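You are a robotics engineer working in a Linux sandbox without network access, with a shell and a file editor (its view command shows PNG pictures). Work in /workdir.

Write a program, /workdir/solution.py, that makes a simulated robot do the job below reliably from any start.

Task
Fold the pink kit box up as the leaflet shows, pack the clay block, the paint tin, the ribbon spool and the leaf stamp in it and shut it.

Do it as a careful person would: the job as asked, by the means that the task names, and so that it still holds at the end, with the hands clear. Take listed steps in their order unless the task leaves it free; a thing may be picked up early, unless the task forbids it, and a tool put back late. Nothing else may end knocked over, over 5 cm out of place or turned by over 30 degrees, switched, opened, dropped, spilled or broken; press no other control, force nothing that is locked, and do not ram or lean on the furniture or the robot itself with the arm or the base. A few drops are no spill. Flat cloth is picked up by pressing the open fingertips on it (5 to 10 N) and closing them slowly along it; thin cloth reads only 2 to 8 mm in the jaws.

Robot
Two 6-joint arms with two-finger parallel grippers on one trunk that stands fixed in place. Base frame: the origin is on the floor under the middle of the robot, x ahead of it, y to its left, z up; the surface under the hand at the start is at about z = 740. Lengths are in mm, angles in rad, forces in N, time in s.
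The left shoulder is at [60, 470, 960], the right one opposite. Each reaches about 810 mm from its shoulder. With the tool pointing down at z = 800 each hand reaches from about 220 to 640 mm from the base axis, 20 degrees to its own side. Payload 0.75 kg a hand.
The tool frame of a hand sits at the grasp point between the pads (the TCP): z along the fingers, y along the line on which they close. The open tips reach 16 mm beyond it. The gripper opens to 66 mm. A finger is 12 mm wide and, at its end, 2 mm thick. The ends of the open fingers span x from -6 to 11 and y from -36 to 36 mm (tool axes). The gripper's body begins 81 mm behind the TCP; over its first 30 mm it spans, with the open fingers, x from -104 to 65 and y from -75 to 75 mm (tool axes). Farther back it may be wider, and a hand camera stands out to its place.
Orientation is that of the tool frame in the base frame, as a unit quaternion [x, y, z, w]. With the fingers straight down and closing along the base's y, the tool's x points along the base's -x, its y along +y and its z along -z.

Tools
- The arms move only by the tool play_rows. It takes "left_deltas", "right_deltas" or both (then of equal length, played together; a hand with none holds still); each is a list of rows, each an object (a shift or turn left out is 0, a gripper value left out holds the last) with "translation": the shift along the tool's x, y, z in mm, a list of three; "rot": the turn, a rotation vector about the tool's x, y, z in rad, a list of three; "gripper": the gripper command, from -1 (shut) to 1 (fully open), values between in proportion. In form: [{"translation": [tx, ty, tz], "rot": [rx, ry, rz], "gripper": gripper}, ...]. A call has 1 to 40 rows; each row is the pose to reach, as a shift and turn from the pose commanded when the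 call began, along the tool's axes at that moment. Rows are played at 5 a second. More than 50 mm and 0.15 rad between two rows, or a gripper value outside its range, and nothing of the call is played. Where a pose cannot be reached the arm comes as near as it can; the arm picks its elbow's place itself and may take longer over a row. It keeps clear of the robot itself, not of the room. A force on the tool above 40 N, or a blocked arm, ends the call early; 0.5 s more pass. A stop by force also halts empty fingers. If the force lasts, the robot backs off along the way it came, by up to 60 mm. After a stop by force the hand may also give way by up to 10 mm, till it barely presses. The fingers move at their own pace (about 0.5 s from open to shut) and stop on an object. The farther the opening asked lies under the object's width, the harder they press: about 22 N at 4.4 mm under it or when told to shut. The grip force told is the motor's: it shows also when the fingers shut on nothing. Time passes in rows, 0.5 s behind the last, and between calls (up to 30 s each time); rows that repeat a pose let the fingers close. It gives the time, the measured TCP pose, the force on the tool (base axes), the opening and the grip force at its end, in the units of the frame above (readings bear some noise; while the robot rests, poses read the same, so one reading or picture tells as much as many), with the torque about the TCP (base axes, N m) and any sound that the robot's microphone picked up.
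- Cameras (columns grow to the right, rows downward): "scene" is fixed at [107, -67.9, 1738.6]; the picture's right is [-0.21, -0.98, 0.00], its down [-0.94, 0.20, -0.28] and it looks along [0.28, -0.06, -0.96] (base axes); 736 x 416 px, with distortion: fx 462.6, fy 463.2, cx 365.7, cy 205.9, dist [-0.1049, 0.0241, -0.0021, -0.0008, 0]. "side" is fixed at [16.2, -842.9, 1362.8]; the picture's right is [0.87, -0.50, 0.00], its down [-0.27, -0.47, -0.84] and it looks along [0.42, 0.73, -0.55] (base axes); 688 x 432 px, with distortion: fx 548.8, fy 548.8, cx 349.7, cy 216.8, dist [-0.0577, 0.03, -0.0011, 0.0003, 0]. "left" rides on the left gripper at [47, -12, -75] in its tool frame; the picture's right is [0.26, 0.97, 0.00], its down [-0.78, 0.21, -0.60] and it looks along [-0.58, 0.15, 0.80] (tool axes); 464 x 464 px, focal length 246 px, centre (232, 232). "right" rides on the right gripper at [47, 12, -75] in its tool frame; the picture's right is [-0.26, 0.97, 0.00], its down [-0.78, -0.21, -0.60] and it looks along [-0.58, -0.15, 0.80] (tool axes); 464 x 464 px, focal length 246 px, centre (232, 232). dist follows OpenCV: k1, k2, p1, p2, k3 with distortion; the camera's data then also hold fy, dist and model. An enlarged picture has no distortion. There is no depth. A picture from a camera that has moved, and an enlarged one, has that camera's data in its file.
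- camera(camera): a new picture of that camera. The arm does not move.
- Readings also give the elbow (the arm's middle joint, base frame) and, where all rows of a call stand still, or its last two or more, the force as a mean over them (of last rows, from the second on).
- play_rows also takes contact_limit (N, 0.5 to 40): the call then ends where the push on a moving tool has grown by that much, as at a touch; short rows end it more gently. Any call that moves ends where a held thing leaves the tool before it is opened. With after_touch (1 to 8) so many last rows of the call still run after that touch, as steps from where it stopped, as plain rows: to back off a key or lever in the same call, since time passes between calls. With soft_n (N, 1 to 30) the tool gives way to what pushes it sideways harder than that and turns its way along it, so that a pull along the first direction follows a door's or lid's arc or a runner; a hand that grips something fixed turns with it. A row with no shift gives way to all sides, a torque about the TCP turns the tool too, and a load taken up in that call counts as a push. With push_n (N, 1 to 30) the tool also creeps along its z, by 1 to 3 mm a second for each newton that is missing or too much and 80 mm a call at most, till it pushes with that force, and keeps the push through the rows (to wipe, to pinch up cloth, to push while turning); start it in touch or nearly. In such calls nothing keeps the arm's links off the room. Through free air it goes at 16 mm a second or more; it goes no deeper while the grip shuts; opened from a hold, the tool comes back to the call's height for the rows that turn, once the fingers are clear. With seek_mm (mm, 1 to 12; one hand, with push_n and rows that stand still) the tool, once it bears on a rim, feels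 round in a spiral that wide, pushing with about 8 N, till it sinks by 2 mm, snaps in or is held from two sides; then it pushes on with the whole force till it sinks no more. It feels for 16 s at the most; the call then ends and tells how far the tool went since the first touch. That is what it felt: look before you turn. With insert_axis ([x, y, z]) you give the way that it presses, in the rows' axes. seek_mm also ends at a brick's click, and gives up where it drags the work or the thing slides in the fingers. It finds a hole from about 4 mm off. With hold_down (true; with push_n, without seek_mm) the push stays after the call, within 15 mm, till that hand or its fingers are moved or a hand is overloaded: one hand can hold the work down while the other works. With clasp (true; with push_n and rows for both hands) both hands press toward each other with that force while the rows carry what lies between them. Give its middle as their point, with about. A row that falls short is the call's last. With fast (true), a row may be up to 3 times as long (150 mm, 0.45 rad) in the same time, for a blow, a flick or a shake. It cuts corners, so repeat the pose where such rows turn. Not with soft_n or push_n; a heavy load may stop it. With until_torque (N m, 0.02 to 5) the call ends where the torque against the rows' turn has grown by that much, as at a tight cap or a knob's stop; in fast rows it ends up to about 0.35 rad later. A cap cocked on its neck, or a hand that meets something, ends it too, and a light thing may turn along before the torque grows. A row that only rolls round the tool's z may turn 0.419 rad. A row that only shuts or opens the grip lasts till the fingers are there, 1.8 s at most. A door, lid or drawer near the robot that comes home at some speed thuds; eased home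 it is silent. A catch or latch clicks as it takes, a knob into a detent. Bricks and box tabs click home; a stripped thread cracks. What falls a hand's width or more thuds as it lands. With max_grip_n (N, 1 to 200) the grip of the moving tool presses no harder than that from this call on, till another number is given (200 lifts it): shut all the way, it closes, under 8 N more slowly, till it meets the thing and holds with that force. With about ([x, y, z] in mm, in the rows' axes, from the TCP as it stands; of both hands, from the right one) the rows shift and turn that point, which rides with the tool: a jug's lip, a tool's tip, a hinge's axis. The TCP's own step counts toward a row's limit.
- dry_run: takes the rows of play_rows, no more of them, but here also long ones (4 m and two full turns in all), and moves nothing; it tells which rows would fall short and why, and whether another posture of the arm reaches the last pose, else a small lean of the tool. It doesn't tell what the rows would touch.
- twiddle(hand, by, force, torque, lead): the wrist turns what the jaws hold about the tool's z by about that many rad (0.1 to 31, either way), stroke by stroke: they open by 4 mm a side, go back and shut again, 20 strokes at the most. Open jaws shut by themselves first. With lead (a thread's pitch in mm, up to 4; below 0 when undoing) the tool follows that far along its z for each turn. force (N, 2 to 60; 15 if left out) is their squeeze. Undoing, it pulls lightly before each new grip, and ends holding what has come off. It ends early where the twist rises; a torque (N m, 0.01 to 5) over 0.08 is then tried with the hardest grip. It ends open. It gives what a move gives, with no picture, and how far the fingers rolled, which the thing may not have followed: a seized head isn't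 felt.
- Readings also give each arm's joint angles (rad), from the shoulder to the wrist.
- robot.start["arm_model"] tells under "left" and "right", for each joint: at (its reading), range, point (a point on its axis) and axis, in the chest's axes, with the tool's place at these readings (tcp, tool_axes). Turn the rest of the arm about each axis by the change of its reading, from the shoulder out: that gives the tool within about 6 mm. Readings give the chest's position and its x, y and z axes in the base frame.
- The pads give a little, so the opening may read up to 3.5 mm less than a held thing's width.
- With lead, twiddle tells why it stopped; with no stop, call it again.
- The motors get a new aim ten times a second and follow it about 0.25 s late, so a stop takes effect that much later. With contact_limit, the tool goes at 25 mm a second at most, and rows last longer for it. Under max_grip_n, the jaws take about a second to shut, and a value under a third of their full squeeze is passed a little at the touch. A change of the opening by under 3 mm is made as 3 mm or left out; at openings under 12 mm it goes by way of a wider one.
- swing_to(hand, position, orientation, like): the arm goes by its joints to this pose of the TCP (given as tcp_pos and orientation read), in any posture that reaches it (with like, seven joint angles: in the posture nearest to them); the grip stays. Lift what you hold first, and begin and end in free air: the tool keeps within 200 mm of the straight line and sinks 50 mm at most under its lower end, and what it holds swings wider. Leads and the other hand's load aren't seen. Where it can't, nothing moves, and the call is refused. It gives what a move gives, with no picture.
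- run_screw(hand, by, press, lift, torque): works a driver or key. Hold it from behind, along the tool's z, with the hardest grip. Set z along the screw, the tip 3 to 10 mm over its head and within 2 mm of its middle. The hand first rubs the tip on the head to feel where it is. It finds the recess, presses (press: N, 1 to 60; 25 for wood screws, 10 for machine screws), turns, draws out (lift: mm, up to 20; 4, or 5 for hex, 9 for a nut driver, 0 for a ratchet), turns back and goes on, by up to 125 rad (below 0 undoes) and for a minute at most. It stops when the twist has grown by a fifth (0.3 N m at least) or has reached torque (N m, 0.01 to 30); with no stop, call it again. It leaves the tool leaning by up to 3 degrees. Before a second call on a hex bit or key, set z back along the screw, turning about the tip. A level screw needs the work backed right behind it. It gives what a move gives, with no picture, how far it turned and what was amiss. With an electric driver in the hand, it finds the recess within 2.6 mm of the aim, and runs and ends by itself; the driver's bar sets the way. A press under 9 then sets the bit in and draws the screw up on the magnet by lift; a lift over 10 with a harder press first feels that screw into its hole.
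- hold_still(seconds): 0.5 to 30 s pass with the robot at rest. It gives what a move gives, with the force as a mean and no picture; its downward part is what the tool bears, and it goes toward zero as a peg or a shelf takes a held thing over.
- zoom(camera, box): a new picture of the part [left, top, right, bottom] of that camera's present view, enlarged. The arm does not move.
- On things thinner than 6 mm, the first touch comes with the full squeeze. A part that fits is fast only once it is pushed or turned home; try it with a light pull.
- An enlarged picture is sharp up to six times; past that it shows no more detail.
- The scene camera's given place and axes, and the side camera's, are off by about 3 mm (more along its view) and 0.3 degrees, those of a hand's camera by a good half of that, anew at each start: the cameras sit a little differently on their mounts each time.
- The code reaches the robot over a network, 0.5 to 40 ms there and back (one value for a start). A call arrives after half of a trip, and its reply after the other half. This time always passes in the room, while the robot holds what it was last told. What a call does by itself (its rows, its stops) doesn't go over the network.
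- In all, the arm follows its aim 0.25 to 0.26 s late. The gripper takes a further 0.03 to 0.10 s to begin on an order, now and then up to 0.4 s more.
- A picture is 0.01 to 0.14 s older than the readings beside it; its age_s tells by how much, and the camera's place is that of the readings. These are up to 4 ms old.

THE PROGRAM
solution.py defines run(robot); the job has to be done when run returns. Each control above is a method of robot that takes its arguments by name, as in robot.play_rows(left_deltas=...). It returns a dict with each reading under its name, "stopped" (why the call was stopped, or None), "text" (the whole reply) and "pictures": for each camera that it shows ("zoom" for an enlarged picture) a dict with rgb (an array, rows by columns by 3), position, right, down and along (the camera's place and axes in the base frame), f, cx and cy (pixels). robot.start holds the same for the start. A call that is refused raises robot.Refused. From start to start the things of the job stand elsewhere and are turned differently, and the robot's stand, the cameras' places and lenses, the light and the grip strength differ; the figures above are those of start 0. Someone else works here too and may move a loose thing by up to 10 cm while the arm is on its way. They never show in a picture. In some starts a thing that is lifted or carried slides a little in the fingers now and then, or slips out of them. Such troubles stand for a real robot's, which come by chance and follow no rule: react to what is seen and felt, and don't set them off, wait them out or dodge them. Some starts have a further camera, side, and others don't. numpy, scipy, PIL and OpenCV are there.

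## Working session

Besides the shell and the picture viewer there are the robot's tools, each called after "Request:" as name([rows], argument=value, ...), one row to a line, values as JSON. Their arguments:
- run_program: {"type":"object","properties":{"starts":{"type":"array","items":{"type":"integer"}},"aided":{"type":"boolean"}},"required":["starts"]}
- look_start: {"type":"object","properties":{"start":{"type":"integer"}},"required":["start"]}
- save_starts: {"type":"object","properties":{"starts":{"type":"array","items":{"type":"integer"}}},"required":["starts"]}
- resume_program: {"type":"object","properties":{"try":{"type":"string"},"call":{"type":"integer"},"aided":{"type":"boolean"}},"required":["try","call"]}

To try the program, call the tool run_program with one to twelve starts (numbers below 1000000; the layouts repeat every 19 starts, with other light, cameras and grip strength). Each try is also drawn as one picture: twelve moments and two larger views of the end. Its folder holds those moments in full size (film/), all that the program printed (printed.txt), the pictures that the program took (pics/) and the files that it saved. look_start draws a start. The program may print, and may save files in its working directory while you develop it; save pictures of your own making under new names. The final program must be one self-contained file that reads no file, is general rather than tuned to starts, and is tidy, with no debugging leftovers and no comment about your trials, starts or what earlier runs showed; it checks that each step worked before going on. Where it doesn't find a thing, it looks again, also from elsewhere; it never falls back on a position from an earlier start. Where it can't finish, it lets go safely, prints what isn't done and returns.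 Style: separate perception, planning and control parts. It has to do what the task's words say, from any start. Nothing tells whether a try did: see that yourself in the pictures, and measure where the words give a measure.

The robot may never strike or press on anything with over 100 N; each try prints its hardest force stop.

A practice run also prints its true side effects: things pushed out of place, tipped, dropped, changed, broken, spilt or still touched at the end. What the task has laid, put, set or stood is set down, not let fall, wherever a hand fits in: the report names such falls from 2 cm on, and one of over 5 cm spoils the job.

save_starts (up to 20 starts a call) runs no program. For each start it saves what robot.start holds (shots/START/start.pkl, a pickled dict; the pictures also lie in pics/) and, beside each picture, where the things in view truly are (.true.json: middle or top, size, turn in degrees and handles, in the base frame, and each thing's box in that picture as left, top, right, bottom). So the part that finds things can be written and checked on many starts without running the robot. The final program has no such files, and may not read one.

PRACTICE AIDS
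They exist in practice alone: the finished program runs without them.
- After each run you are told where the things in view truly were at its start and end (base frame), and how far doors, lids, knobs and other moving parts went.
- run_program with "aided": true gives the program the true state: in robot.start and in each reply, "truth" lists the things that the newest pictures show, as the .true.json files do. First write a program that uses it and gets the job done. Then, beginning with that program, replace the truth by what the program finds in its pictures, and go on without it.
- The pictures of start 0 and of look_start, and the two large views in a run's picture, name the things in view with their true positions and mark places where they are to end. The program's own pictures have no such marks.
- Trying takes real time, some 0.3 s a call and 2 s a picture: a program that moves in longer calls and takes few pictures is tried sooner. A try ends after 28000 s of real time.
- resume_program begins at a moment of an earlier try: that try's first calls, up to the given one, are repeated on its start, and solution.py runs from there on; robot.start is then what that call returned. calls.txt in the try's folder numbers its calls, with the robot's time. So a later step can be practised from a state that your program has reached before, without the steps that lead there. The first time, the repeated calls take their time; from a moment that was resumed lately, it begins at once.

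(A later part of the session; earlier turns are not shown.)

```bash
cd /workdir && cat src/6_job.py
```

```text
# ========================================================================= the job

ATTEMPTS = 4
MOST_LAG = 6  # how far the hand may stay above its way while the lid is not stuck
ROLLED_WALL = 14  # the opening reads no more than this on the rolled front wall
GAP_SLACK = 6  # how far the opening may read from the width of a thing that is held
ROLLED = TRAY | {"top": 79, "inner": 100}
UNROLLED = [WALLS_UP | {"front": 49, "top": 50, "inner": 52}, WALLS_UP | {"front": 44, "top": 20, "inner": 8}]

# act() does a step once. outcomes are the folds that it may leave, the wanted ones first, and
# done() tells whether it is finished. The folds in `settles` are then known without looking.
Step = namedtuple("Step", "task act outcomes done attempts settles", defaults=(ATTEMPTS, {}))


class Job:
    def __init__(self, robot):
        self.scene = Scene()
        self.rig = Rig(robot, self.scene.belief)
        self.arms = self.rig.arms

    @property
    def box(self):
        return self.scene.box

    def steps(self):
        """The leaflet's steps, with the packing before the last."""
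        def fold(task, place, work, name, angles, least, **more):
            return Step(task, partial(self.fold, place, work), [{name: angle} for angle in angles],
                        lambda: self.box.angles[name] > least, **more)

        def ear(task, place, work, name, *angles):
            return fold(task, place, work, name, angles, angles[0] - 32, settles={name: angles[0]})

        return [
            fold("raising the right-hand wall", SIDES_PLACE, side_work("-"), "side-", (78, 8, 40), 60),
            fold("raising the left-hand wall", SIDES_PLACE, side_work("+"), "side+", (78, 8, 40), 60),
            ear("folding the right-hand front ear", SIDES_PLACE, front_ear_work("-"), "front ear-", 68),
            ear("folding the left-hand front ear", SIDES_PLACE, front_ear_work("+"), "front ear+", 68),
            fold("raising the front wall", FRONT_PLACE, front_work(), "front", (44, 8), 30),
            Step("rolling the front wall over", self.lock_front, [ROLLED] + UNROLLED, self.tray_locked, 4, TRAY),
            ear("folding the right-hand back ear", FRONT_PLACE, back_ear_work("-"), "back ear-", 92, 30),
            ear("folding the left-hand back ear", BACK_PLACE, back_ear_work("+"), "back ear+", 92, 30),
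            Step("raising the back wall", partial(self.fold, BACK_PLACE, back_wall_work()),
                 [{"back": BACK_REST, "lid": 0}, {"back": 10, "lid": 0}], lambda: self.lid_slope() > 15, 6),
            Step("laying the lid back", partial(self.fold, BACK_PLACE, flatten_work()),
                 [{"back": 0, "lid": 0}], lambda: self.lid_slope() < 5, settles={"back": 0, "lid": 0}),
            fold("folding the left-hand wing", BACK_PLACE, wing_work("+"), "wing+", (88, 8, 50), 83),
            fold("folding the right-hand wing", BACK_PLACE, wing_work("-"), "wing-", (88, 8, 50), 83),
            fold("folding the flap", BACK_PLACE, flap_work(), "flap", (76, 8, 45), 68),
            Step("lifting the lid", partial(self.fold, PACK_PLACE, lift_work()),
                 [{"back": LIFTED_REST, "lid": -2}], lambda: self.lid_slope() > 8),
            Step("packing the things", self.pack_next, [], lambda: not self.unpacked(), 14),
            Step("shutting the lid", self.shut_lid,
                 [{"back": back, "lid": lid} for back, lid in ((88, 92), (85, 68), (80, 45), (45, 30), (BACK_REST, 0))],
                 lambda: self.lid_slope() > 166),
            Step("pressing the lid down", self.press_lid, [{"back": 88, "lid": 92}], lambda: self.lid_slope() > 175),
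        ]

    def begin(self):
        for hand in HANDS:
            self.rig.regain_track(hand)
        self.survey()
        self.calibrate()

    def carry_out(self, step):
        """Do a step, look whether it worked, and do it again if not."""
        for _ in range(step.attempts):
            if step.done():
                break
            unchanged = [{name: self.box.angles[name] for name in folds} for folds in step.outcomes[:1]]
            guesses = step.outcomes + unchanged
            try:
                step.act()
            except Trouble as trouble:
                print(f"{step.task}: {trouble}")
                guesses = unchanged + step.outcomes
                self.let_go()
            self.review(guesses)
        if not step.done():
            raise Trouble(f"{step.task} did not work")
        self.scene.belief.know(step.settles)

    # ---- looking

    def survey(self, guesses=()):
        """With the hands out of the way, look at the whole table."""
        self.go_home(*HANDS)
        for _ in range(3):
            self.scene.belief.loosen("box", [3, 3, 1.5])
            if self.scene.take_in(self.rig.shoot("scene"), [{}, *guesses]):
                return
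        raise Trouble("the box is not to be seen")

    def review(self, guesses):
        """See which of the guesses about the folds is right: first from close by, then from above."""
        near = [hand for hand in HANDS if not self.at_home(hand)]
        if near:
            self.scene.belief.loosen("box", [4, 4, 2])
            for name in self.standing_free():
                self.scene.belief.loosen(name, 5)
            self.scene.belief.choose([self.rig.shoot(hand) for hand in near], guesses or [{}])
        self.survey(guesses)

    def standing_free(self):
        """The creases that are bent and held by nothing else, so that handling the box may change them."""
        locked = list(TRAY) if self.tray_locked() else []
        return [name for name, angle in self.box.angles.items() if angle > 25 and name not in locked and "ear" not in name]

    def sight(self, hand):
        """A hand takes a close look at the box, which has to lie where it was seen."""
        shot, belief = self.rig.shoot(hand), self.scene.belief
        if not belief.observe(shot).good and misfit(belief.corrected(shot), self.box) > 3 * CLEARLY:
            raise Trouble(f"the {hand} hand does not see the box where it lay")

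    def look_from(self, strokes):
        """The corrected shot from the best of these vantages, or None if none is free."""
        for plan in feasible(self.arms, strokes, None, self.room())[:1]:
            self.approach(plan.stroke)
            shot = self.rig.shoot(plan.stroke.hand)
            self.scene.belief.observe(shot)
            return self.scene.belief.corrected(shot)
        return None

    def calibrate(self):
        """Each hand looks at the blank from several sides, which shows the faults of its readings."""
        for hand in HANDS:
            points = [self.box.at(*spot) for spot in ((130, 0), (60, 60), (60, -60), (0, -90))]
            for facing in (-100, -35, 35, 100):
                self.look_from(vantages(hand, points, facing))
            self.survey()

    def search(self, names):
        """The hands look over the table, part by part, till these things are found."""
        for hand, along, across in (("right", 280, 480), ("left", 480, 240), ("right", 100, 500),
                                    ("left", 450, 390), ("left", 300, 260), ("right", 0, 420)):
            if all(name in self.scene.things for name in names):
                return
            point = on_table(along, across)
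            view = self.look_from([stroke for facing in range(-135, 136, 45) for stroke in vantages(hand, [point], facing)])
            if view:
                self.scene.note_things(view, point, 130)
            self.survey()
        if any(name not in self.scene.things for name in names):
            raise Trouble("the " + " or the ".join(names) + " is not to be found")

    # ---- moving the hands

    def room(self, without=None):
        return Room(np.vstack([self.scene.obstacles(without), standing(self.box.cloud())]))

    def travel(self, hand, goal, load=None):
        arm, other, room = self.arms[hand], self.arms[OTHER[hand]], self.room(without=load)
        if not arm.tracked:
            self.rig.regain_track(hand)
        target = arm.spheres([Row(arm.joints(goal.tip, goal.R), goal.gap, NO_FORCE)])
        rows = apart(target, other.spheres([other.aim])) > 0 and route(arm, goal, room, other, bool(load))
        if not rows and goal is not HOME[hand]:
            self.go_home(other.hand)
            rows = route(arm, goal, room, other, bool(load))
        if not rows:
            raise NoRoom(f"the {hand} hand finds no free way")
        self.rig.play({hand: rows})

    def at_home(self, hand):
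        return np.linalg.norm(self.arms[hand].goal.tip - HOME[hand].tip) < 25

    def go_home(self, *hands):
        """If one hand is in the other's way, it goes first."""
        for hand in hands[:-1]:
            with contextlib.suppress(NoRoom):
                self.go_home(hand)
        for hand in reversed(hands):
            if not self.at_home(hand):
                self.travel(hand, HOME[hand])

    def approach(self, *strokes):
        """Bring each hand to the start of its stroke."""
        goals = {stroke.hand: stroke.ways(self.box)[0] for stroke in strokes}
        for _ in range(2):
            for hand, goal in goals.items():
                now = self.arms[hand].goal
                if np.linalg.norm(now.tip - goal.tip) > 1 or np.abs(now.R - goal.R).max() > 0.02:
                    self.travel(hand, goal)

    def let_go(self):
        """Both hands open a little and rise, the one that holds the work down last."""
        for arm in sorted(self.arms.values(), key=lambda arm: -arm.aim.push[2]):
            if not self.at_home(arm.hand):
                with contextlib.suppress(Trouble):
                    self.rig.lift_off(arm.hand, gap=np.clip(arm.gap + 12, 28, OPEN))

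    # ---- moving the things

    def transfer(self, name, targets):
        """Take a thing and set it down on one of the targets, or on the way to one."""
        take, grip, target = plan_transfer(self.arms, self.scene.things[name], targets, self.box, self.scene.obstacles(name))
        thing, box = self.pick_up(name, take, grip), self.box
        try:
            self.travel(take.hand, putting_ways(target, grip)[0], load=name)
            if target.foot[2] > TABLE_Z:
                self.sight(take.hand)
                target = target._replace(foot=self.box.at(*box.local(target.foot)))
        except Slipped:
            raise
        except Trouble:
            target = thing
            self.travel(take.hand, putting_ways(target, grip)[0], load=name)
        self.rig.move({take.hand: putting_ways(target, grip)})
        self.rig.move({take.hand: leaving_ways(target, grip)}, max_grip_n=200)
        self.scene.note(target)

    def pick_up(self, name, take, grip):
        """Gives the thing as it lay."""
        hand, arm, thing = take.hand, self.arms[take.hand], self.scene.things[name]
        self.travel(hand, take.ways(thing)[0])
        seen, likeness = find_thing(self.scene.belief.corrected(self.rig.shoot(hand)), name, thing.foot, 25, thing.foot[2])
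        twist = 0 if thing.kind.round else (seen.yaw - thing.yaw + 90) % 180 - 90
        if likeness < 0.5 or abs(twist) > 12 or np.linalg.norm(seen.foot - thing.foot) > 18:
            raise Trouble(f"the {name} is not where it was seen")
        thing = seen._replace(yaw=thing.yaw + twist)
        self.scene.note(thing)
        ways = take.ways(thing)
        self.rig.move({hand: ways})
        self.rig.play({hand: [arm.aim._replace(gap=0)] * 4}, max_grip_n=thing.kind.grip)
        if abs(arm.gap - grip_width(thing, grip)) > GAP_SLACK:
            raise Trouble(f"the {name} is not in the grip")
        self.rig.move({hand: [ways[-1]._replace(tip=ways[-1].tip + 30 * UP, gap=0, step=15)]})
        return thing

    def unpacked(self):
        return [name for name in KINDS if name not in self.scene.packed]

    def pack_next(self):
        name = self.unpacked()[0]
        self.search([name])
        goal = around(PACK_PLACE.box(self.scene.edge), self.box)[0]
        if not lies_at(self.box, goal, 20, 8):
            self.bring(PACK_PLACE, goal)
        self.transfer(name, packing_spots(self.scene.things[name], self.box, self.scene.obstacles(name)))

    def clear_the_way(self, place, goal):
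        """Set aside the things that lie where the box is going to be moved or folded."""
        self.search(list(KINDS))
        for _ in range(12):
            swept = swept_by(self.box, goal, place, self.scene.edge)
            in_the_way = [thing for thing in self.scene.loose.values() if gaps_to(swept, thing.cloud()).min() < SWEEP_MARGIN]
            if not in_the_way:
                return
            thing = min(in_the_way, key=lambda thing: thing.foot @ ACROSS)
            try:
                self.transfer(thing.name, parking_spots(thing, swept, self.scene.obstacles(thing.name)))
            except NoRoom:
                raise
            except Trouble as trouble:
                print(f"setting the {thing.name} aside: {trouble}")
                self.let_go()
            self.survey()
        raise Trouble("the things would not be got out of the way")

    # ---- moving the box

    def bring(self, place, goal):
        for _ in range(4):
            self.clear_the_way(place, goal)
            if self.tray_locked():
                self.tow(goal)
            else:
                self.slide(goal)
            self.survey()
            if lies_at(self.box, goal, 10, 4):
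                return
        raise Trouble("the box would not be moved into place")

    def slide(self, goal):
        """Both hands press on the flat card and slide it."""
        strokes = plan_slide(self.arms, self.box, goal, self.room())
        self.approach(*strokes)
        self.sight("left")
        paths = {stroke.hand: stroke.ways(self.box) for stroke in strokes}
        self.rig.move({hand: ways[:3] for hand, ways in paths.items()})
        self.scene.belief.expect(goal, 20)
        self.rig.move(dragged({hand: ways[2:] for hand, ways in paths.items()}))
        self.rig.lift_off(*HANDS)

    def tow(self, goal):
        """One hand takes the tray by its front wall and draws it along."""
        strokes = [towing(stroke, goal) for stroke in variants(wall_grip_ways, (20, 0, 40, -20, 55, -40))]
        stroke = best(feasible(self.arms, strokes, self.box, Room(self.scene.obstacles())))
        self.approach(stroke)
        self.sight(stroke.hand)
        ways = [way._replace(step=min(way.step, 20)) for way in stroke.ways(self.box)]
        self.scene.belief.expect(goal, 8)
        self.rig.move({stroke.hand: ways})
        self.rig.lift_off(stroke.hand, gap=34)

    # ---- folding

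    def get_ready(self, place, work):
        """Bring the box to where there is room for some work, and the hands over it. Gives their strokes."""
        pair, goals = None, around(place.box(self.scene.edge), self.box)
        if lies_at(self.box, goals[0], 22, 8):
            self.clear_the_way(place, self.box)
            with contextlib.suppress(NoRoom):
                pair = pair_up(self.arms, work, self.box, self.scene.obstacles())
        if not pair:
            self.bring(place, plan_place(self.arms, work, goals, self.scene.fixtures()))
            pair = pair_up(self.arms, work, self.box, self.scene.obstacles())
        self.approach(*reversed(pair))
        self.sight(pair[0].hand)
        return pair

    def fold(self, place, work):
        """One hand holds the card down while the other makes its stroke."""
        stroke, hold = self.get_ready(place, work)
        self.rig.move({hold.hand: hold.ways(self.box)})
        self.rig.stroke(stroke.hand, stroke.ways(self.box), hold.hand, self.scene.shows)
        self.rig.lift_off(hold.hand)

    def tray_locked(self):
        return self.rig.clicks > 0

    def lock_front(self):
        """Roll the front wall over the ears; once it is rolled, press its tabs home."""
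        if min(self.box.angles[name] for name in ("front", "side+", "side-")) > 78:
            self.seat_tabs()
            return
        roll, prop = self.get_ready(FRONT_PLACE, roll_work())
        self.sight(prop.hand)
        ways, propping = roll.ways(self.box), prop.ways(self.box)
        for prop_part, roll_part in (("down", "raise"), ("in", "catch"), ("out", "roll")):
            self.rig.move({prop.hand: part_of(propping, prop_part)})
            self.rig.stroke(roll.hand, part_of(ways, roll_part), prop.hand)
        for _ in range(3):
            if self.arms[roll.hand].gap > ROLLED_WALL:
                self.rig.stroke(roll.hand, part_of(ways, "squeeze"), prop.hand)
        self.rig.stroke(roll.hand, part_of(ways, "release"), prop.hand)
        self.rig.lift_off(roll.hand, gap=30)
        self.rig.lift_off(prop.hand, gap=54)
        if self.tray_locked():
            self.seat_tabs()

    def seat_tabs(self):
        """Pinch the rolled wall's foot till both tabs have clicked, and press it down from the top."""
        self.scene.belief.know(ROLLED)
        self.survey()
        for u, alongs in ((87, (30, 0, -30)), (85, (-40, -20, 0)), (89, (40, 20, 0))):
            if self.rig.clicks < 2:
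                self.work_alone(variants(pinch_ways, alongs), self.box.cloud())
            self.work_alone(variants(seat_ways, alongs, (0, 12, -12, 24, -24), u=u), self.box.cloud())
            if self.rig.clicks > 1:
                return

    def work_alone(self, strokes, card):
        """One hand makes the best of these strokes."""
        stroke = best(feasible(self.arms, strokes, self.box, Room(self.scene.obstacles(), card)))
        self.approach(stroke)
        self.sight(stroke.hand)
        self.rig.stroke(stroke.hand, stroke.ways(self.box))

    def lid_slope(self):
        return self.box.angles["back"] + self.box.angles["lid"]

    def shut_lid(self):
        """One hand pushes the lid over, while the other holds the tray and guides the flap into it."""
        push, guide = self.get_ready(PACK_PLACE, shut_work())
        self.sight(guide.hand)
        pushing, guiding = push.ways(self.box), guide.ways(self.box)
        self.rig.stroke(guide.hand, part_of(guiding, "down", "out"))
        self.rig.stroke(push.hand, part_of(pushing, "over"))
        for _ in range(3):
            if self.lid_follows(push.hand, part_of(pushing, "near")):
                self.rig.stroke(guide.hand, part_of(guiding, "scoop"))
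                if self.lid_follows(push.hand, part_of(pushing, "in")):
                    self.rig.stroke(guide.hand, part_of(guiding, "away"))
                    self.rig.stroke(push.hand, part_of(pushing, "press"))
                    return
            self.rig.stroke(push.hand, part_of(pushing, "near")[:1])
            self.rig.stroke(guide.hand, part_of(guiding, "out"))
        self.rig.stroke(guide.hand, part_of(guiding, "away"))
        raise Trouble("the lid does not go down")

    def lid_follows(self, hand, ways):
        """Push the lid down way by way, but stop where it is stuck."""
        for way in ways:
            self.rig.stroke(hand, [way])
            if self.arms[hand].tip[2] - way.tip[2] > MOST_LAG:
                return False
        return True

    def press_lid(self):
        stroke = best(feasible(self.arms, lid_pushes(pressing_ways), self.box, Room(self.scene.obstacles())))
        self.approach(stroke)
        self.rig.stroke(stroke.hand, stroke.ways(self.box))


def run(robot):
    job = Job(robot)
    steps_left = job.steps()
    try:
        job.begin()
        while steps_left:
            job.carry_out(steps_left[0])
            del steps_left[0]
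        print("The box is folded, packed and shut.")
    except Trouble as trouble:
        print(f"Stopped: {trouble}. Not done: {', '.join(step.task for step in steps_left)}.")
        job.let_go()
        with contextlib.suppress(Trouble):
            job.go_home(*HANDS)
```

```bash
cd /workdir && cat src/5_planning.py
```

```text
# ======================================================================== planning

HOME = {"left": Way(np.array([330.0, 290.0, 910.0]), tool_axes(heading(90)), OPEN),
        "right": Way(np.array([260.0, -380.0, 980.0]), tool_axes(heading(90)), OPEN)}
FINGERS = 2 * len(FINGER_BALLS)
BEST_SCORE = 24

# One way of doing a step: ways(subject) gives the hand's path for the box or thing as last seen.
Stroke = namedtuple("Stroke", "hand ways cost")
Plan = namedtuple("Plan", "score stroke spheres")


class Room:
    """What a hand must keep clear of. Its fingers may come up to what is touchable."""

    def __init__(self, solid, touchable=NOTHING):
        far = [[0.0, 0.0, 0.0]]
        self.for_fingers = cKDTree(np.vstack([solid, far]))
        self.for_body = cKDTree(np.vstack([solid, touchable, far]))

    def headroom(self, tips):
        """How far a thing that is held at these points stays above what lies below it."""
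        points = self.for_body.data
        below = np.where(cdist(tips[:, :2], points[:, :2]) < 42, points[:, 2], TABLE_Z)
        return np.min(tips[:, 2] - below.max(1)) - 14

    def clearance(self, centres, radii):
        """How far the spheres of some postures stay outside the margins, at the least."""
        fingers, body = centres[:, :FINGERS], centres[:, FINGERS:]
        chest = np.maximum(centres[..., 0] - CHEST, centres[..., 2] - 860)
        return min(np.min(np.minimum(chest - 15, WALL - 8 - centres @ ALONG) - radii),
                   np.min(self.for_fingers.query(fingers)[0] - radii[:, :FINGERS]),
                   np.min(np.minimum(self.for_body.query(body)[0], body[..., 2] - TABLE_Z) - radii[:, FINGERS:]) - 6)


def standing(cloud):
    return cloud[cloud[:, 2] > TABLE_Z + 7]


def apart(one, other):
    """How far two arms' spheres stay outside their margin."""
    (a, a_radii), (b, b_radii) = one, other
    return np.min(cdist(a.reshape(-1, 3), b.reshape(-1, 3)) - a_radii.reshape(-1, 1) - b_radii.ravel()) - 15


def feasible(arms, strokes, subject, room):
    """The strokes that can be reached and keep clear, best first."""
    plans = []
    for stroke in strokes:
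        ways = stroke.ways(subject)
        ways = ways[:-1:1 + len(ways) // 14] + [way for way in ways if way.folds or way.dwell] + ways[-1:]
        if not all(comfortable(inverse(stroke.hand, way.tip - way.R @ TIP, way.R)) for way in ways):
            continue
        try:
            rows = [Row(arms[stroke.hand].joints(way.tip, way.R), way.gap, NO_FORCE) for way in ways]
        except Trouble:
            continue
        q = np.array([row.q for row in rows])
        slack = min(np.min(q - JOINT_LOW), np.min(JOINT_HIGH - q))
        spheres = arms[stroke.hand].spheres(rows)
        clearance = room.clearance(*spheres)
        if slack > 0 and clearance > 0:
            plans.append(Plan(min(clearance, 12) + 40 * min(slack, 0.3) - stroke.cost, stroke, spheres))
    return sorted(plans, key=lambda plan: -plan.score)


def best(plans):
    if not plans:
        raise NoRoom("no hand finds room for this step")
    return plans[0].stroke


def best_pair(firsts, seconds):
    """The best two plans, for different hands, that keep clear of each other."""
    pair, best_score = None, -np.inf
    for first, second in itertools.product(firsts[:30], seconds):
        if first.stroke.hand != second.stroke.hand and first.score + second.score + 15 > best_score:
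            gap = apart(first.spheres, second.spheres)
            score = first.score + second.score + min(gap, 30) / 2
            if gap > 0 and score > best_score:
                pair, best_score = (first.stroke, second.stroke), score
    if pair is None:
        raise NoRoom("the two hands find no room for this step")
    return pair


def detours(*postures):
    """Random postures near and between these, each with a height to which the hand first rises."""
    chance = np.random.default_rng(0)
    for spread in np.linspace(0.08, 0.4, 200):
        q = chance.dirichlet([0.4] * len(postures)) @ postures + chance.normal(0, spread, 6)
        if comfortable(q):
            yield [q], chance.choice((0, 30, 60))


def route(arm, goal, room, other, laden=False):
    """Rows that take a hand to a goal through free air, or None."""
    start, others = arm.goal._replace(push=NO_FORCE), other.spheres([other.aim])

    def least(rows):
        spheres = arm.spheres(rows)
        lowest = np.min(spheres[0][..., 2] - spheres[1]) - TABLE_Z
        tips = spheres[0][:, [0, FINGERS // 2]].mean(1)
        return min(room.clearance(*spheres), apart(spheres, others), room.headroom(tips) if laden else lowest - 10)

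    last = Row(arm.joints(goal.tip, goal.R), goal.gap, NO_FORCE)
    needed = min(5, least([arm.aim]) - 1, least([last]) - 1)
    home = arm.joints(HOME[arm.hand].tip, HOME[arm.hand].R)
    for stops, rise in itertools.chain(itertools.product(([], [home]), (0, 15, 30, 50, 80, 120)), detours(arm.aim.q, last.q, home)):
        top = max(min(start.tip[2], goal.tip[2]) + rise, 0)
        try:
            up, down = (way._replace(tip=way.tip + max(top - way.tip[2], 0) * UP) for way in (start, goal))
            rows, descent = arm.line([up]), arm.line([goal], down)
            for q in stops + [arm.joints(down.tip, down.R)]:
                rows += arm.sweep(rows[-1].q, q, goal.gap)
        except Trouble:
            continue
        if least(rows + descent) >= needed:
            return rows + descent
    return None


# ---- strokes on the box. A crease that was bent by some angle springs back about half way.

HOLD_FORCE, SLIDE_FORCE, EDGE_FORCE, PLANT_FORCE = 21.0, 17.0, 14.0, 6.0
SETTING_TIME = 25  # s for which a crease is held, so that it sets and springs back less
LIFTED_REST, BACK_REST = 14, 24  # where the back wall comes to rest under the lid's weight, once lifted and once upright
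LEANS = (0, 10, -10, 20, -20, 30, -30)


def spring_back(bent):
    return 0.53 * max(bent - 7, 0)


def crease_moment(length, bent):
    """What a crease takes on its first bending, in N mm. It gives way at about 20 degrees."""
    return length * np.interp(bent, (0, 20, 30, 60, 90, 130, 175), (0, 2.4, 2.25, 1.5, 1.25, 1.9, 2.7))


def swing(out, inward, degrees):
    return np.cos(np.radians(degrees)) * out + np.sin(np.radians(degrees)) * inward


def named(part, ways):
    return [way._replace(part=part) for way in ways]


def part_of(ways, *parts):
    return [way for way in ways if way.part in parts]


def by_pad(pad, closing, R, gap, push=NO_FORCE, step=ROW_SHIFT):
    """The way that brings the tip of the finger behind `closing` to a point."""
    jaw = R[:, 1] * np.sign(R[:, 1] @ closing)
    return Way(pad + jaw * gap / 2, R, gap, push, step)


def press_ways(box, spot, closing, pitch, lean, flip, force):
    """Shut fingers come down on a spot of the flat card and press."""
    R = tool_axes(box.R @ heading(closing), pitch, lean, flip)
    tip = box.at(*spot, CARD + 6 * abs(R[2, 0]))
    return [Way(tip + 62 * UP, R, 0), Way(tip + 8 * UP, R, 0, step=20), Way(tip, R, 0, -force * UP, 5)]


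def postures(ways, hands, cost=0.0, most=45, **fixed):
    """All the ways of holding shut fingers for a stroke, tilted by no more than `most`."""
    tilts = ((0, 0), (15, 0), (30, 0), (0, 20), (0, -20), (25, 20), (25, -20), (40, 0), (36, 24), (36, -24))
    return [Stroke(hand, partial(ways, closing=closing, pitch=pitch, lean=lean, flip=flip, **fixed),
                   cost + pitch / 10 + abs(lean) / 6)
            for hand, closing, (pitch, lean), flip in itertools.product(hands, range(0, 360, 45), tilts, (1, -1))
            if np.hypot(pitch, lean) <= most]


def presses(hands, spots, force=HOLD_FORCE):
    """All the ways of pressing on one of the spots, which are (u, v, cost)."""
    return [stroke for *spot, cost in spots for stroke in postures(press_ways, hands, cost, spot=spot, force=force)]


def holding_spots(panel, lifted, us, vs):
    """Spots on a panel to hold it against a lift and a push at the point `lifted` beyond its edge.

    A spot costs the more, the easier the panel would tip up or turn about it.
    """
    edges = np.array([PANELS[panel].outline.min(0), PANELS[panel].outline.max(0)])
    beside = (edges[0] < lifted) & (lifted < edges[1])
    leverage = {spot: np.min(np.abs(edges - spot) / np.abs(edges - lifted)) for spot in itertools.product(us, vs)}
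    return [(*spot, 40 * max(0.35 - share, 0) + np.abs(np.subtract(spot, lifted)) @ beside / 6)
            for spot, share in leverage.items() if share > 0.2]


def finger_at(box, name, along, twist, flip):
    """Gives a function that places the open hand's outer fingertip by its distance from a hinge and its height."""
    hinge, out, up = box.crease(name)
    hinge = hinge + along * np.cross(up, out)

    def way(radial, height, pitch, lean=0.0, yaw=0.0, push=NO_FORCE, step=6, gap=OPEN):
        R = turn(up, -yaw * twist) @ tool_axes(-out, pitch, lean, flip)
        pad = hinge + (radial + 6 * abs(R[:, 0] @ out)) * out + (height - CARD / 2 + 6 * abs(R[2, 0])) * up
        return by_pad(pad, -out, R, gap, push, step)

    return way


def edge_ways(way, out, width, twist, force=EDGE_FORCE, feel=()):
    """The fingertip stands on the table with one corner against the card's edge. It leans so that
    this corner lifts the edge, and turns so that its other corner goes under the card."""
    edge, planted = -force * out, -PLANT_FORCE * UP
    ways = [way(width + 7, 66, 4, 0, 6), way(width + 7, 8, 4, 0, 6, step=20),
            way(width + 6, 0, 4, 0, 6, planted)._replace(feel=feel), way(width, 0, 4, 0, 6, edge + planted, 3),
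            way(width, 0, 4, 0, 6, edge + planted * 0.7)._replace(feel=(-out,))]
    ways += [way(width, 0, 4, lean * twist, 6, edge + planted * 0.7) for lean in (5, 10, 15)]
    return ways + [way(width - pitch / 10, 0, pitch, 15 * twist, yaw, edge * 0.9 + planted * 0.7)
                   for pitch, yaw in ((7, -1), (12, -8), (18, -8), (24, -8), (30, -8))]


def raise_ways(box, name, size, last, along, lean, twist, flip, gap=26, dwell=0):
    """One finger gets under a flat panel and bends it over to the angle `last`.

    size is the panel's width out of the hinge, the hinge's length, and the finger's lever.
    """
    (_, out, up), (width, length, lever), angle = box.crease(name), size, box.angles[name]
    way = finger_at(box, name, along, twist, flip)
    if angle < 45:
        ways, radius = edge_ways(way, out, width, twist), min(width, 88)
        for bent in steps(4, 32 if width < 60 else 44, 4):
            radial, height = width - radius + radius * np.cos(np.radians(bent)), radius * np.sin(np.radians(bent))
            lift = max(crease_moment(length, bent * radius / width) - 11 * height, 0) / radial
            ways.append(way(radial - 3.5, height - 4, 30, 15 * twist, -8, lift * up - 11 * out))
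        if angle < 15:
            ways[-1] = ways[-1]._replace(folds={name: np.degrees(np.arctan2(height, radial))})
    else:
        ways = [way(width + 6, 66, 4, lean), way(width + 6, 24, 22, lean, step=20)]
    first, rest = 40, spring_back(last)
    for bent in np.r_[first, steps(first, last, 8)]:
        radius = lever + np.interp(bent, (first, 62, 110, 170), (2, -3, 0, -8))
        point = swing(out, up, bent) * radius + swing(out, up, bent - 90) * CARD / 2
        push = swing(out, up, max(bent, 62) + 90) * crease_moment(length, bent) / lever
        settled = np.interp(bent, (first, 75), (0, 1)) if angle < 45 else 1
        ways.append(way(point @ out, point @ up + CARD / 2, np.interp(bent, (first, 90), (30, 12)),
                        15 * twist + settled * (lean - 15 * twist), -8 * (1 - settled), push,
                        gap=np.interp(bent, (first, 90, 135, 160), (OPEN, gap, gap, 0))))
    ways[-1] = ways[-1]._replace(firm=(unit(push),), dwell=dwell)
    for bent in steps(last, rest, 14):
        point = swing(out, up, bent) * np.interp(bent, (rest + 8, last), (width + 9, radius))
        ways.append(way(point @ out + 2, point @ up + 3, 10, lean, step=20, gap=ways[-1].gap))
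    return ways + [way(point @ out + 2, width + 24, 10, lean, step=25, gap=ways[-1].gap)]


def back_wall_ways(box, along, lean, flip):
    """One finger gets under the far edge of the flat lid and swings it up till the back wall stands, and down again."""
    (_, out, up), width, force = box.crease("back"), 261, EDGE_FORCE / 2
    way = finger_at(box, "back", along, np.sign(lean), flip)

    def under(slope, inset, share=0.0, step=14):
        point, push = swing(out, up, slope) * (width - inset), share * force * (swing(out, up, slope + 90) / 4 - out)
        return way(point @ out, point @ up - 4, np.interp(slope, (60, 96), (30, 38)), lean, -8, push, step,
                   np.interp(slope, (25, 60), (OPEN, 30)))

    ways = edge_ways(way, out, width, np.sign(lean), force, feel=(UP,))
    for slope in np.r_[steps(0.6, 5, 0.7), steps(5, 14, 1.5), steps(14, 96, 3)]:
        rising = under(slope, np.interp(slope, (0, 8, 25, 60), (3.5, 6, 10, 20)),
                       np.interp(slope, (2, 8, 25, 50), (0.8, 0.5, 0.3, 0)))
        ways.append(rising._replace(folds={"back": slope - 10, "lid": 10}) if slope in (14, 96) else rising)
    ways += [under(slope, 20, step=20) for slope in steps(96, BACK_REST - 10, 4)]
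    clear = under(BACK_REST - 10, -25)
    return ways + [clear, clear._replace(tip=clear.tip + 70 * UP, step=20)]


def flatten_ways(box, **posture):
    """Shut fingers bring the lid back down on the table, and keep it there till its crease has set."""
    high, low, down = press_ways(box, **posture)
    high = high._replace(tip=high.tip + 40 * UP, step=15)
    return [high, low._replace(step=12), down._replace(dwell=SETTING_TIME), low, high]


def ear_ways(box, name, last, along, lean, sway, flip):
    """The fingers take an ear from above, `along` from its hinge, and turn it in to the angle `last`.

    On the way their lean changes by `sway`. They end over the place where the ear was.
    """
    hinge, out, inward = box.crease(name)
    rise = np.cross(out, inward) * np.sign(np.cross(out, inward) @ UP)

    def way(bent, gap, lift=0.0, step=8):
        y = flip * swing(out, inward, bent + 90)
        z = swing(-rise, swing(out, inward, bent), lean + sway * bent / last)
        return Way(hinge + along * swing(out, inward, bent) + (lift - 9) * rise, np.column_stack([np.cross(y, z), y, z]),
                   gap, step=step)

    first, rest = box.angles[name], spring_back(last)
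    return ([way(first, 28, 55), way(first, 28, step=15), way(first, 0), way(first, 0)]
            + [way(bent, 0) for bent in np.r_[steps(first, last, 7), last, steps(last, rest, 14)]]
            + [way(rest, 26), way(rest, 26), way(rest, 26, 55, 20), way(first, 28, 55, 30)])


def flank(R, direction, depth):
    """How far shut fingers stand out from their tips in a level direction, up to `depth` above the tips."""
    length = depth / -R[2, 2]
    x, y = np.abs(direction @ R[:, :2])
    return max(6 * x + 2 * y, (6 + length / 4) * x + (2 + length * 0.37) * y - length * direction @ R[:, 2])
< truncated lines 302-489 >
... goal):
    """A stroke that goes on, with its last hold, till the box is at the goal."""
    def ways(box):
        return stroke.ways(box) + [stroke.ways(between(box, goal, part))[-1] for part in (0.5, 1)]

    return stroke._replace(ways=ways)


def variants(ways, alongs, leans=LEANS, hands=HANDS, **fixed):
    """All the ways of making a stroke, the later places along the hinge costing more."""
    return [Stroke(hand, partial(ways, along=along, lean=lean, flip=flip, **fixed), abs(lean) / 4 + rank)
            for hand, (rank, along), lean, flip in itertools.product(hands, enumerate(alongs), leans, (1, -1))]


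def raisings(name, alongs, **fixed):
    return [stroke for twist in (1, -1)
            for stroke in variants(raise_ways, alongs, (0, 15 * twist), name=name, twist=twist, **fixed)]


# ---- two hands on the box

# What two hands are to do together: one of the strokes, which takes the folds through the stages,
# and one of the holds. With `close`, the holding fingers may touch standing card.
Work = namedtuple("Work", "strokes holds stages close", defaults=(False,))


def pair_up(arms, work, box, obstacles):
    """The best stroke and hold for some work."""
    clouds = [box.bent(stage).cloud() for stage in [{}] + work.stages]
    upright = standing(np.vstack(clouds))
    if np.any((upright[:, 0] < CHEST + 2) & (upright[:, 2] > TABLE_Z + 20)):
        raise NoRoom("the card would meet the robot's chest")
    still = clouds[0][np.linalg.norm(clouds[-1] - clouds[0], axis=1) < 15]
    workers = feasible(arms, work.strokes, box, Room(obstacles, still))
    hands = {OTHER[plan.stroke.hand] for plan in workers[:30]}
    room = Room(obstacles, upright) if work.close else Room(np.vstack([obstacles, upright]))
    return best_pair(workers, feasible(arms, [hold for hold in work.holds if hold.hand in hands], box, room))


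def side_work(mark):
    name, sign = "side" + mark, SIGN[mark]
    u = 40 if sign > 0 else 0
    spots = holding_spots("base", (u, 134 * sign), (-40, 0, 40), (-10 * sign, -25 * sign, -38 * sign))
    return Work(raisings(name, (-u * sign,), size=(48, 177, 38), last=130, dwell=SETTING_TIME),
                presses(HANDS, spots), [{name: 78}])


def front_ear_work(mark):
    name, sign = "front ear" + mark, SIGN[mark]
    spots = [(u, -sign * v, 0) for u in (0, -30, -60) for v in (20, 50)]
    strokes = [stroke._replace(cost=stroke.cost + abs(sway) / 6) for sway in (0, -15, -30, -45)
               for stroke in variants(ear_ways, (40, 32), LEANS, name=name, last=138, sway=sway)]
    return Work(strokes, presses(HANDS, spots), [{name: 70}])


def front_work():
    spots = holding_spots("base", (140, 0), (-35, -15, 5, 25), (-40, 0, 40))
    return Work(raisings("front", (0,), size=(101.5, 173, 38), last=92, gap=OPEN), presses(HANDS, spots), [{"front": 44}])


def roll_work():
    return Work(variants(roll_ways, (-35, -28, -42), (0, 10), ["left"]),
                variants(prop_ways, (-15, -30, -45), LEANS[:5], ["right"]), [TRAY], close=True)


def back_ear_work(mark):
    name, sign = "back ear" + mark, SIGN[mark]
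    spots = [(u, -sign * v, 0) for u in (40, 10, -170, -200) for v in (20, 50)]
    return Work(postures(tuck_ways, HANDS, most=30, name=name), presses(HANDS, spots), [{name: 92}])


def back_wall_work():
    spots = [(u, v, abs(v + 20) / 8) for u in (10, 30) for v in (-20, 0)]
    return Work(variants(back_wall_ways, (20, 35, 0), (15, -15), ["right"]), presses(["left"], spots, 15.0),
                [{"back": bent} for bent in steps(0, 90, 15)])


def flatten_work():
    strokes = [stroke for v in (-20, 20) for stroke in postures(flatten_ways, ["right"], spot=(-195, v), force=HOLD_FORCE)]
    return Work(strokes, presses(["left"], [(u, v, 0) for u in (10, 30) for v in (-20, 20)]), [{"back": 0, "lid": 0}])


def wing_work(mark):
    name, sign = "wing" + mark, SIGN[mark]
    spots = holding_spots("lid", (-205, 124 * sign), (-185, -205, -225), (0, -12 * sign, -26 * sign))
    return Work(raisings(name, (-21 * sign,), size=(41.3, 160, 31), last=170), presses(HANDS, spots), [{name: 88}])


def flap_work():
    spots = [(u, v, abs(v + 20) / 8) for u in (-190, -210, -230) for v in (-40, -20, 0, 20)]
    return Work(raisings("flap", (30, 0), size=(40, 160, 30), last=150), presses(HANDS, spots), [{"flap": 76}])


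def lift_work(last=68):
    spots = [(u, v, 0) for u in (20, 40) for v in (20, 40)]
    return Work(variants(lid_lift_ways, (-250, -235), (25, 18), ["right"], last=last), presses(["left"], spots),
                [{"back": bent} for bent in steps(0, last, 20)])


def lid_pushes(ways):
    return [stroke for closing in (0, 90) for stroke in variants(ways, (0, -25, 25), LEANS, ["right"], closing=closing)]


def shut_work():
    return Work(lid_pushes(shut_ways), variants(shoehorn_ways, (30, 0, 50), LEANS[:5], ["left"]),
                [{"back": 90, "lid": 70}], close=True)


# ---- where the box lies for the work

TRAY = {"side+": 89, "side-": 89, "front ear+": 90, "front ear-": 90, "front": 90, "top": 86, "inner": 93}
WALLS_UP = {"side+": 72, "side-": 72, "front ear+": 70, "front ear-": 70}


class Place(namedtuple("Place", "nominal spots")):
    """The box as it arrives at a place, and the spots (u, v) beside it that the fingers need."""

    def box(self, edge):
        """The box there, but far enough from the table's edge for the spots to be on the table."""
        box = self.nominal
        shift = max([0] + [edge + 10 - box.at(*spot) @ ACROSS for spot in self.spots])
        return box.moved(*(box.origin + shift * ACROSS)[:2], box.yaw)


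PLACES = SIDES_PLACE, FRONT_PLACE, BACK_PLACE, PACK_PLACE = (
    Place(box_on_table(182, 333, 45), [(0, -152), (40, 152)]),
    Place(box_on_table(224, 284, 45, WALLS_UP), [(212, 0)]),
    Place(box_on_table(398, 317, 45, TRAY), [(-205, -142), (-205, 142)]),
    Place(box_on_table(282, 295, 60, TRAY | {"back ear+": 92, "back ear-": 92, "wing+": 88, "wing-": 88, "flap": 76}), []))
NUDGES = ((0, 0, 0), (10, -10, 0), (-10, 10, 0), (0, 0, 5), (0, 0, -5), (-12, -8, 0), (12, 8, 0))
SLIDE_SPOTS = {"left": [("front", 120, 60), ("base", 70, 70), ("base", 45, 35), ("inner", 160, 40)],
               "right": [("side-", -30, -100), ("side-", 30, -100), ("base", -50, -40), ("back", -110, -30)]}


def around(middle, box):
    """The box where the one in the middle lies, and then a little off that."""
    return [box.moved(*(middle.origin + along * ALONG + across * ACROSS)[:2], middle.yaw + twist)
            for along, across, twist in NUDGES]


def lies_at(box, goal, shift, twist):
    return np.linalg.norm(goal.origin - box.origin) < shift and abs(twist_to(box, goal)) < twist


def swept_by(box, goal, place, edge):
    """The points that the box and the fingers pass over on the way to a goal at a place, and from there on."""
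    later = [p for p in itertools.dropwhile(lambda p: p is not place, PLACES)]
    stops = [box, goal] + [p.box(edge) for p in later[1:]]
    clouds = [between(start.bent(end.angles), end, part).cloud()
              for start, end in zip(stops, stops[1:]) for part in np.linspace(0, 1, 6)]
    return np.vstack(clouds + [stop.at(*spot) for stop, p in zip(stops[1:], later) for spot in p.spots])


def plan_place(arms, work, goals, obstacles):
    """The first of the goals for the box at which there is room for some work."""
    for goal in goals:
        with contextlib.suppress(NoRoom):
            pair_up(arms, work, goal, obstacles)
            return goal
    raise NoRoom("the box finds no place with room for this step")


def dragged(paths):
    """The paths of two pressing hands, kept in step and drawing along their way."""
    shifts = {hand: ways[-1].tip - ways[0].tip for hand, ways in paths.items()}
    lengths = {hand: max(np.linalg.norm(shift), 5) for hand, shift in shifts.items()}
    count = max(lengths.values()) // 12 + 2
    return {hand: [way._replace(push=way.push + 0.35 * SLIDE_FORCE * shifts[hand] / lengths[hand],
                                step=lengths[hand] / count + 0.01) for way in ways] for hand, ways in paths.items()}


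def plan_slide(arms, box, goal, room):
    """Strokes with which both hands press on the flat card and slide it to a goal."""
    flat = [name for name, (R, _) in box.frames().items() if R[2, 2] > 0.997]
    spots = {hand: [(u, v, rank) for rank, (panel, u, v) in enumerate(SLIDE_SPOTS[hand]) if panel in flat] for hand in HANDS}
    strokes = [[towing(press, goal) for press in presses([hand], spots[hand], SLIDE_FORCE)] for hand in HANDS]
    return best_pair(*(feasible(arms, one_hand, box, room) for one_hand in strokes))


# ---- strokes on the things

HOVER, TAKING_SLACK, LEAVING_SLACK, SWEEP_MARGIN = 72.0, 22.0, 9.0, 9.0
Grip = namedtuple("Grip", "closing pitch lean flip")  # closing counts from the thing's length


def squared(thing, grip):
    """The grip once the closing jaws have turned the thing square between them."""
    return grip if thing.kind.round else grip._replace(closing=90 * round(grip.closing / 90))


def grip_width(thing, grip):
    return thing.kind.size[0 if squared(thing, grip).closing % 180 == 0 else 1]


def grip_ways(thing, grip, slack, rise):
    """Down around a thing, with the fingers `slack` wider than it."""
    R = tool_axes(heading(thing.yaw + grip.closing), *grip[1:])
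    gap = min(OPEN, grip_width(thing, grip) + slack)
    tip = thing.foot + (4 + 6 * abs(R[2, 0]) + gap / 2 * abs(R[2, 1])) * UP
    return [Way(tip + rise * UP, R, gap), Way(tip + 24 * UP, R, gap, step=20), Way(tip, R, gap, step=8)]


def putting_ways(thing, grip):
    """Down with a thing till it stands."""
    *above, down = (way._replace(gap=0) for way in grip_ways(thing, grip, 0, 40 if thing.foot[2] == TABLE_Z else HOVER))
    return above + [down, down._replace(push=-2 * UP)]


def leaving_ways(thing, grip):
    high, low, down = grip_ways(thing, grip, LEAVING_SLACK, HOVER)
    return [down] * 3 + [low._replace(step=10), high]


def grips(thing):
    closings = range(0, 360, 30) if thing.kind.round else (90, 270) if thing.kind.size[0] > 56 else range(0, 360, 90)
    skews, pitches = ((0,), (0,)) if thing.kind.round else ((0, 16, -16), (0, 8, -8))
    return [Grip(closing + skew, pitch, lean, 1)
            for closing, skew, pitch, lean in itertools.product(closings, skews, pitches, LEANS + (38, -38, 45, -45))]


def grip_cost(thing, grip):
    skew, lengthwise = grip.closing - squared(thing, grip).closing, grip_width(thing, grip) > min(thing.kind.size[:2])
    return abs(grip.lean) / 4 + abs(grip.pitch) + abs(skew) * 0.7 + 3 * lengthwise


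def best_transfer(arms, thing, targets, room):
    """A stroke that takes the thing, its grip, and the target where the same grip sets it down.

    targets are pairs of the thing as it is to lie and the cost of that.
    """
    def stroke(hand, grip, slack, cost):
        return Stroke(hand, partial(grip_ways, grip=grip, slack=slack, rise=HOVER), cost)

    takes = feasible(arms, [stroke(hand, grip, TAKING_SLACK, grip_cost(thing, grip))
                            for hand in HANDS for grip in grips(thing)], thing, room)
    choice, best_score = None, -np.inf
    for take in takes[:12]:
        grip = squared(thing, take.stroke.ways.keywords["grip"])
        for target, cost in sorted(targets, key=lambda pair: pair[1]):
            cost += abs((target.yaw - thing.yaw + 180) % 360 - 180) / 60
            if take.score + BEST_SCORE - cost > best_score + 1:
                for put in feasible(arms, [stroke(take.stroke.hand, grip, LEAVING_SLACK, cost)], target, room):
                    if take.score + put.score > best_score:
                        choice, best_score = (take.stroke, grip, target), take.score + put.score
    if choice is None:
        raise NoRoom(f"no hand can take the {thing.name} to its place")
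    return choice


def plan_transfer(arms, thing, targets, box, others):
    """Like best_transfer, but by way of a stop where no hand can go straight there."""
    room = Room(np.vstack([others, standing(box.cloud())]))
    try:
        return best_transfer(arms, thing, targets, room)
    except NoRoom:
        for stop in stops(thing, box, others):
            with contextlib.suppress(NoRoom):
                first = best_transfer(arms, thing, turned(stop, 0), room)
                best_transfer(arms, first[2], targets, room)
                return first
        raise


def turned(thing, cost):
    return [(thing._replace(yaw=thing.yaw + twist), cost) for twist in range(-180, 180, 30)]


def table_spots(spacing):
    return [on_table(along, across) for along in np.arange(20, WALL - 55, spacing)
            for across in np.arange(170, 640, spacing)]


def gaps_to(points, spots):
    return cKDTree(np.vstack([points, [[0, 0, 0]]])[:, :2]).query(np.array(spots)[:, :2])[0]


def parking_spots(thing, swept, others):
    """Places on the table, within reach, that are clear of what the box will sweep and of other things."""
    spots = table_spots(12)
    rooms = np.minimum(gaps_to(swept, spots) - SWEEP_MARGIN - 7, gaps_to(others, spots) - 12) - thing.radius
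    reaches = cdist(spots, list(SHOULDER.values())).min(1)
    costs = cdist(spots, [thing.foot])[:, 0] / 25 - np.minimum(rooms, 20) / 4 + np.maximum(reaches - 620, 0) / 10
    return [target for spot, room, reach, cost in zip(spots, rooms, reaches, costs)
            if room > 0 and reach < 730 and spot[0] > CHEST + 100
            for target in turned(thing._replace(foot=spot), cost)]


def stops(thing, box, others):
    """Places on the bare table or the middle of the flat card: those nearest to both shoulders, then some near the thing."""
    spots, card = table_spots(28), box.cloud()
    clear = gaps_to(np.vstack([others, standing(card)]), spots) > thing.radius + 25
    bare = gaps_to(card, spots) > thing.radius + 10
    on_card = np.abs(box.local(np.array(spots))[:, :2] - [40, 0]).max(1) < 55
    spots = np.array([np.r_[spot[:2], box.floor(spot)] for spot, good in zip(spots, clear & (bare | on_card))
                      if good and spot[0] > CHEST + 100]).reshape(-1, 3)
    reaches = cdist(spots, list(SHOULDER.values()))
    costs = (reaches.max(1), cdist(spots, [thing.foot])[:, 0] + 3 * np.maximum(reaches.min(1) - 690, 0))
    return [thing._replace(foot=spot) for cost in costs for spot in spots[np.argsort(cost)[:12]]]


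def packing_spots(thing, box, others):
    """Places in the quarters of the tray that are still free."""
    targets = []
    for u, v, du, dv in itertools.product((-42, 28), (-38, 38), (0, -7, 7), (0, -6, 6)):
        for twist in range(0, 360, 30 if thing.kind.size[0] < 56 else 90):
            target = thing._replace(foot=box.at(u + du, v + dv, CARD), yaw=box.yaw + twist)
            room = min(box.room_left(target), gaps_to(others, target.cloud()).min() - 4)
            if room > 4:
                targets.append((target, np.hypot(du, dv) / 6 - min(room, 12) / 2))
    return targets
```

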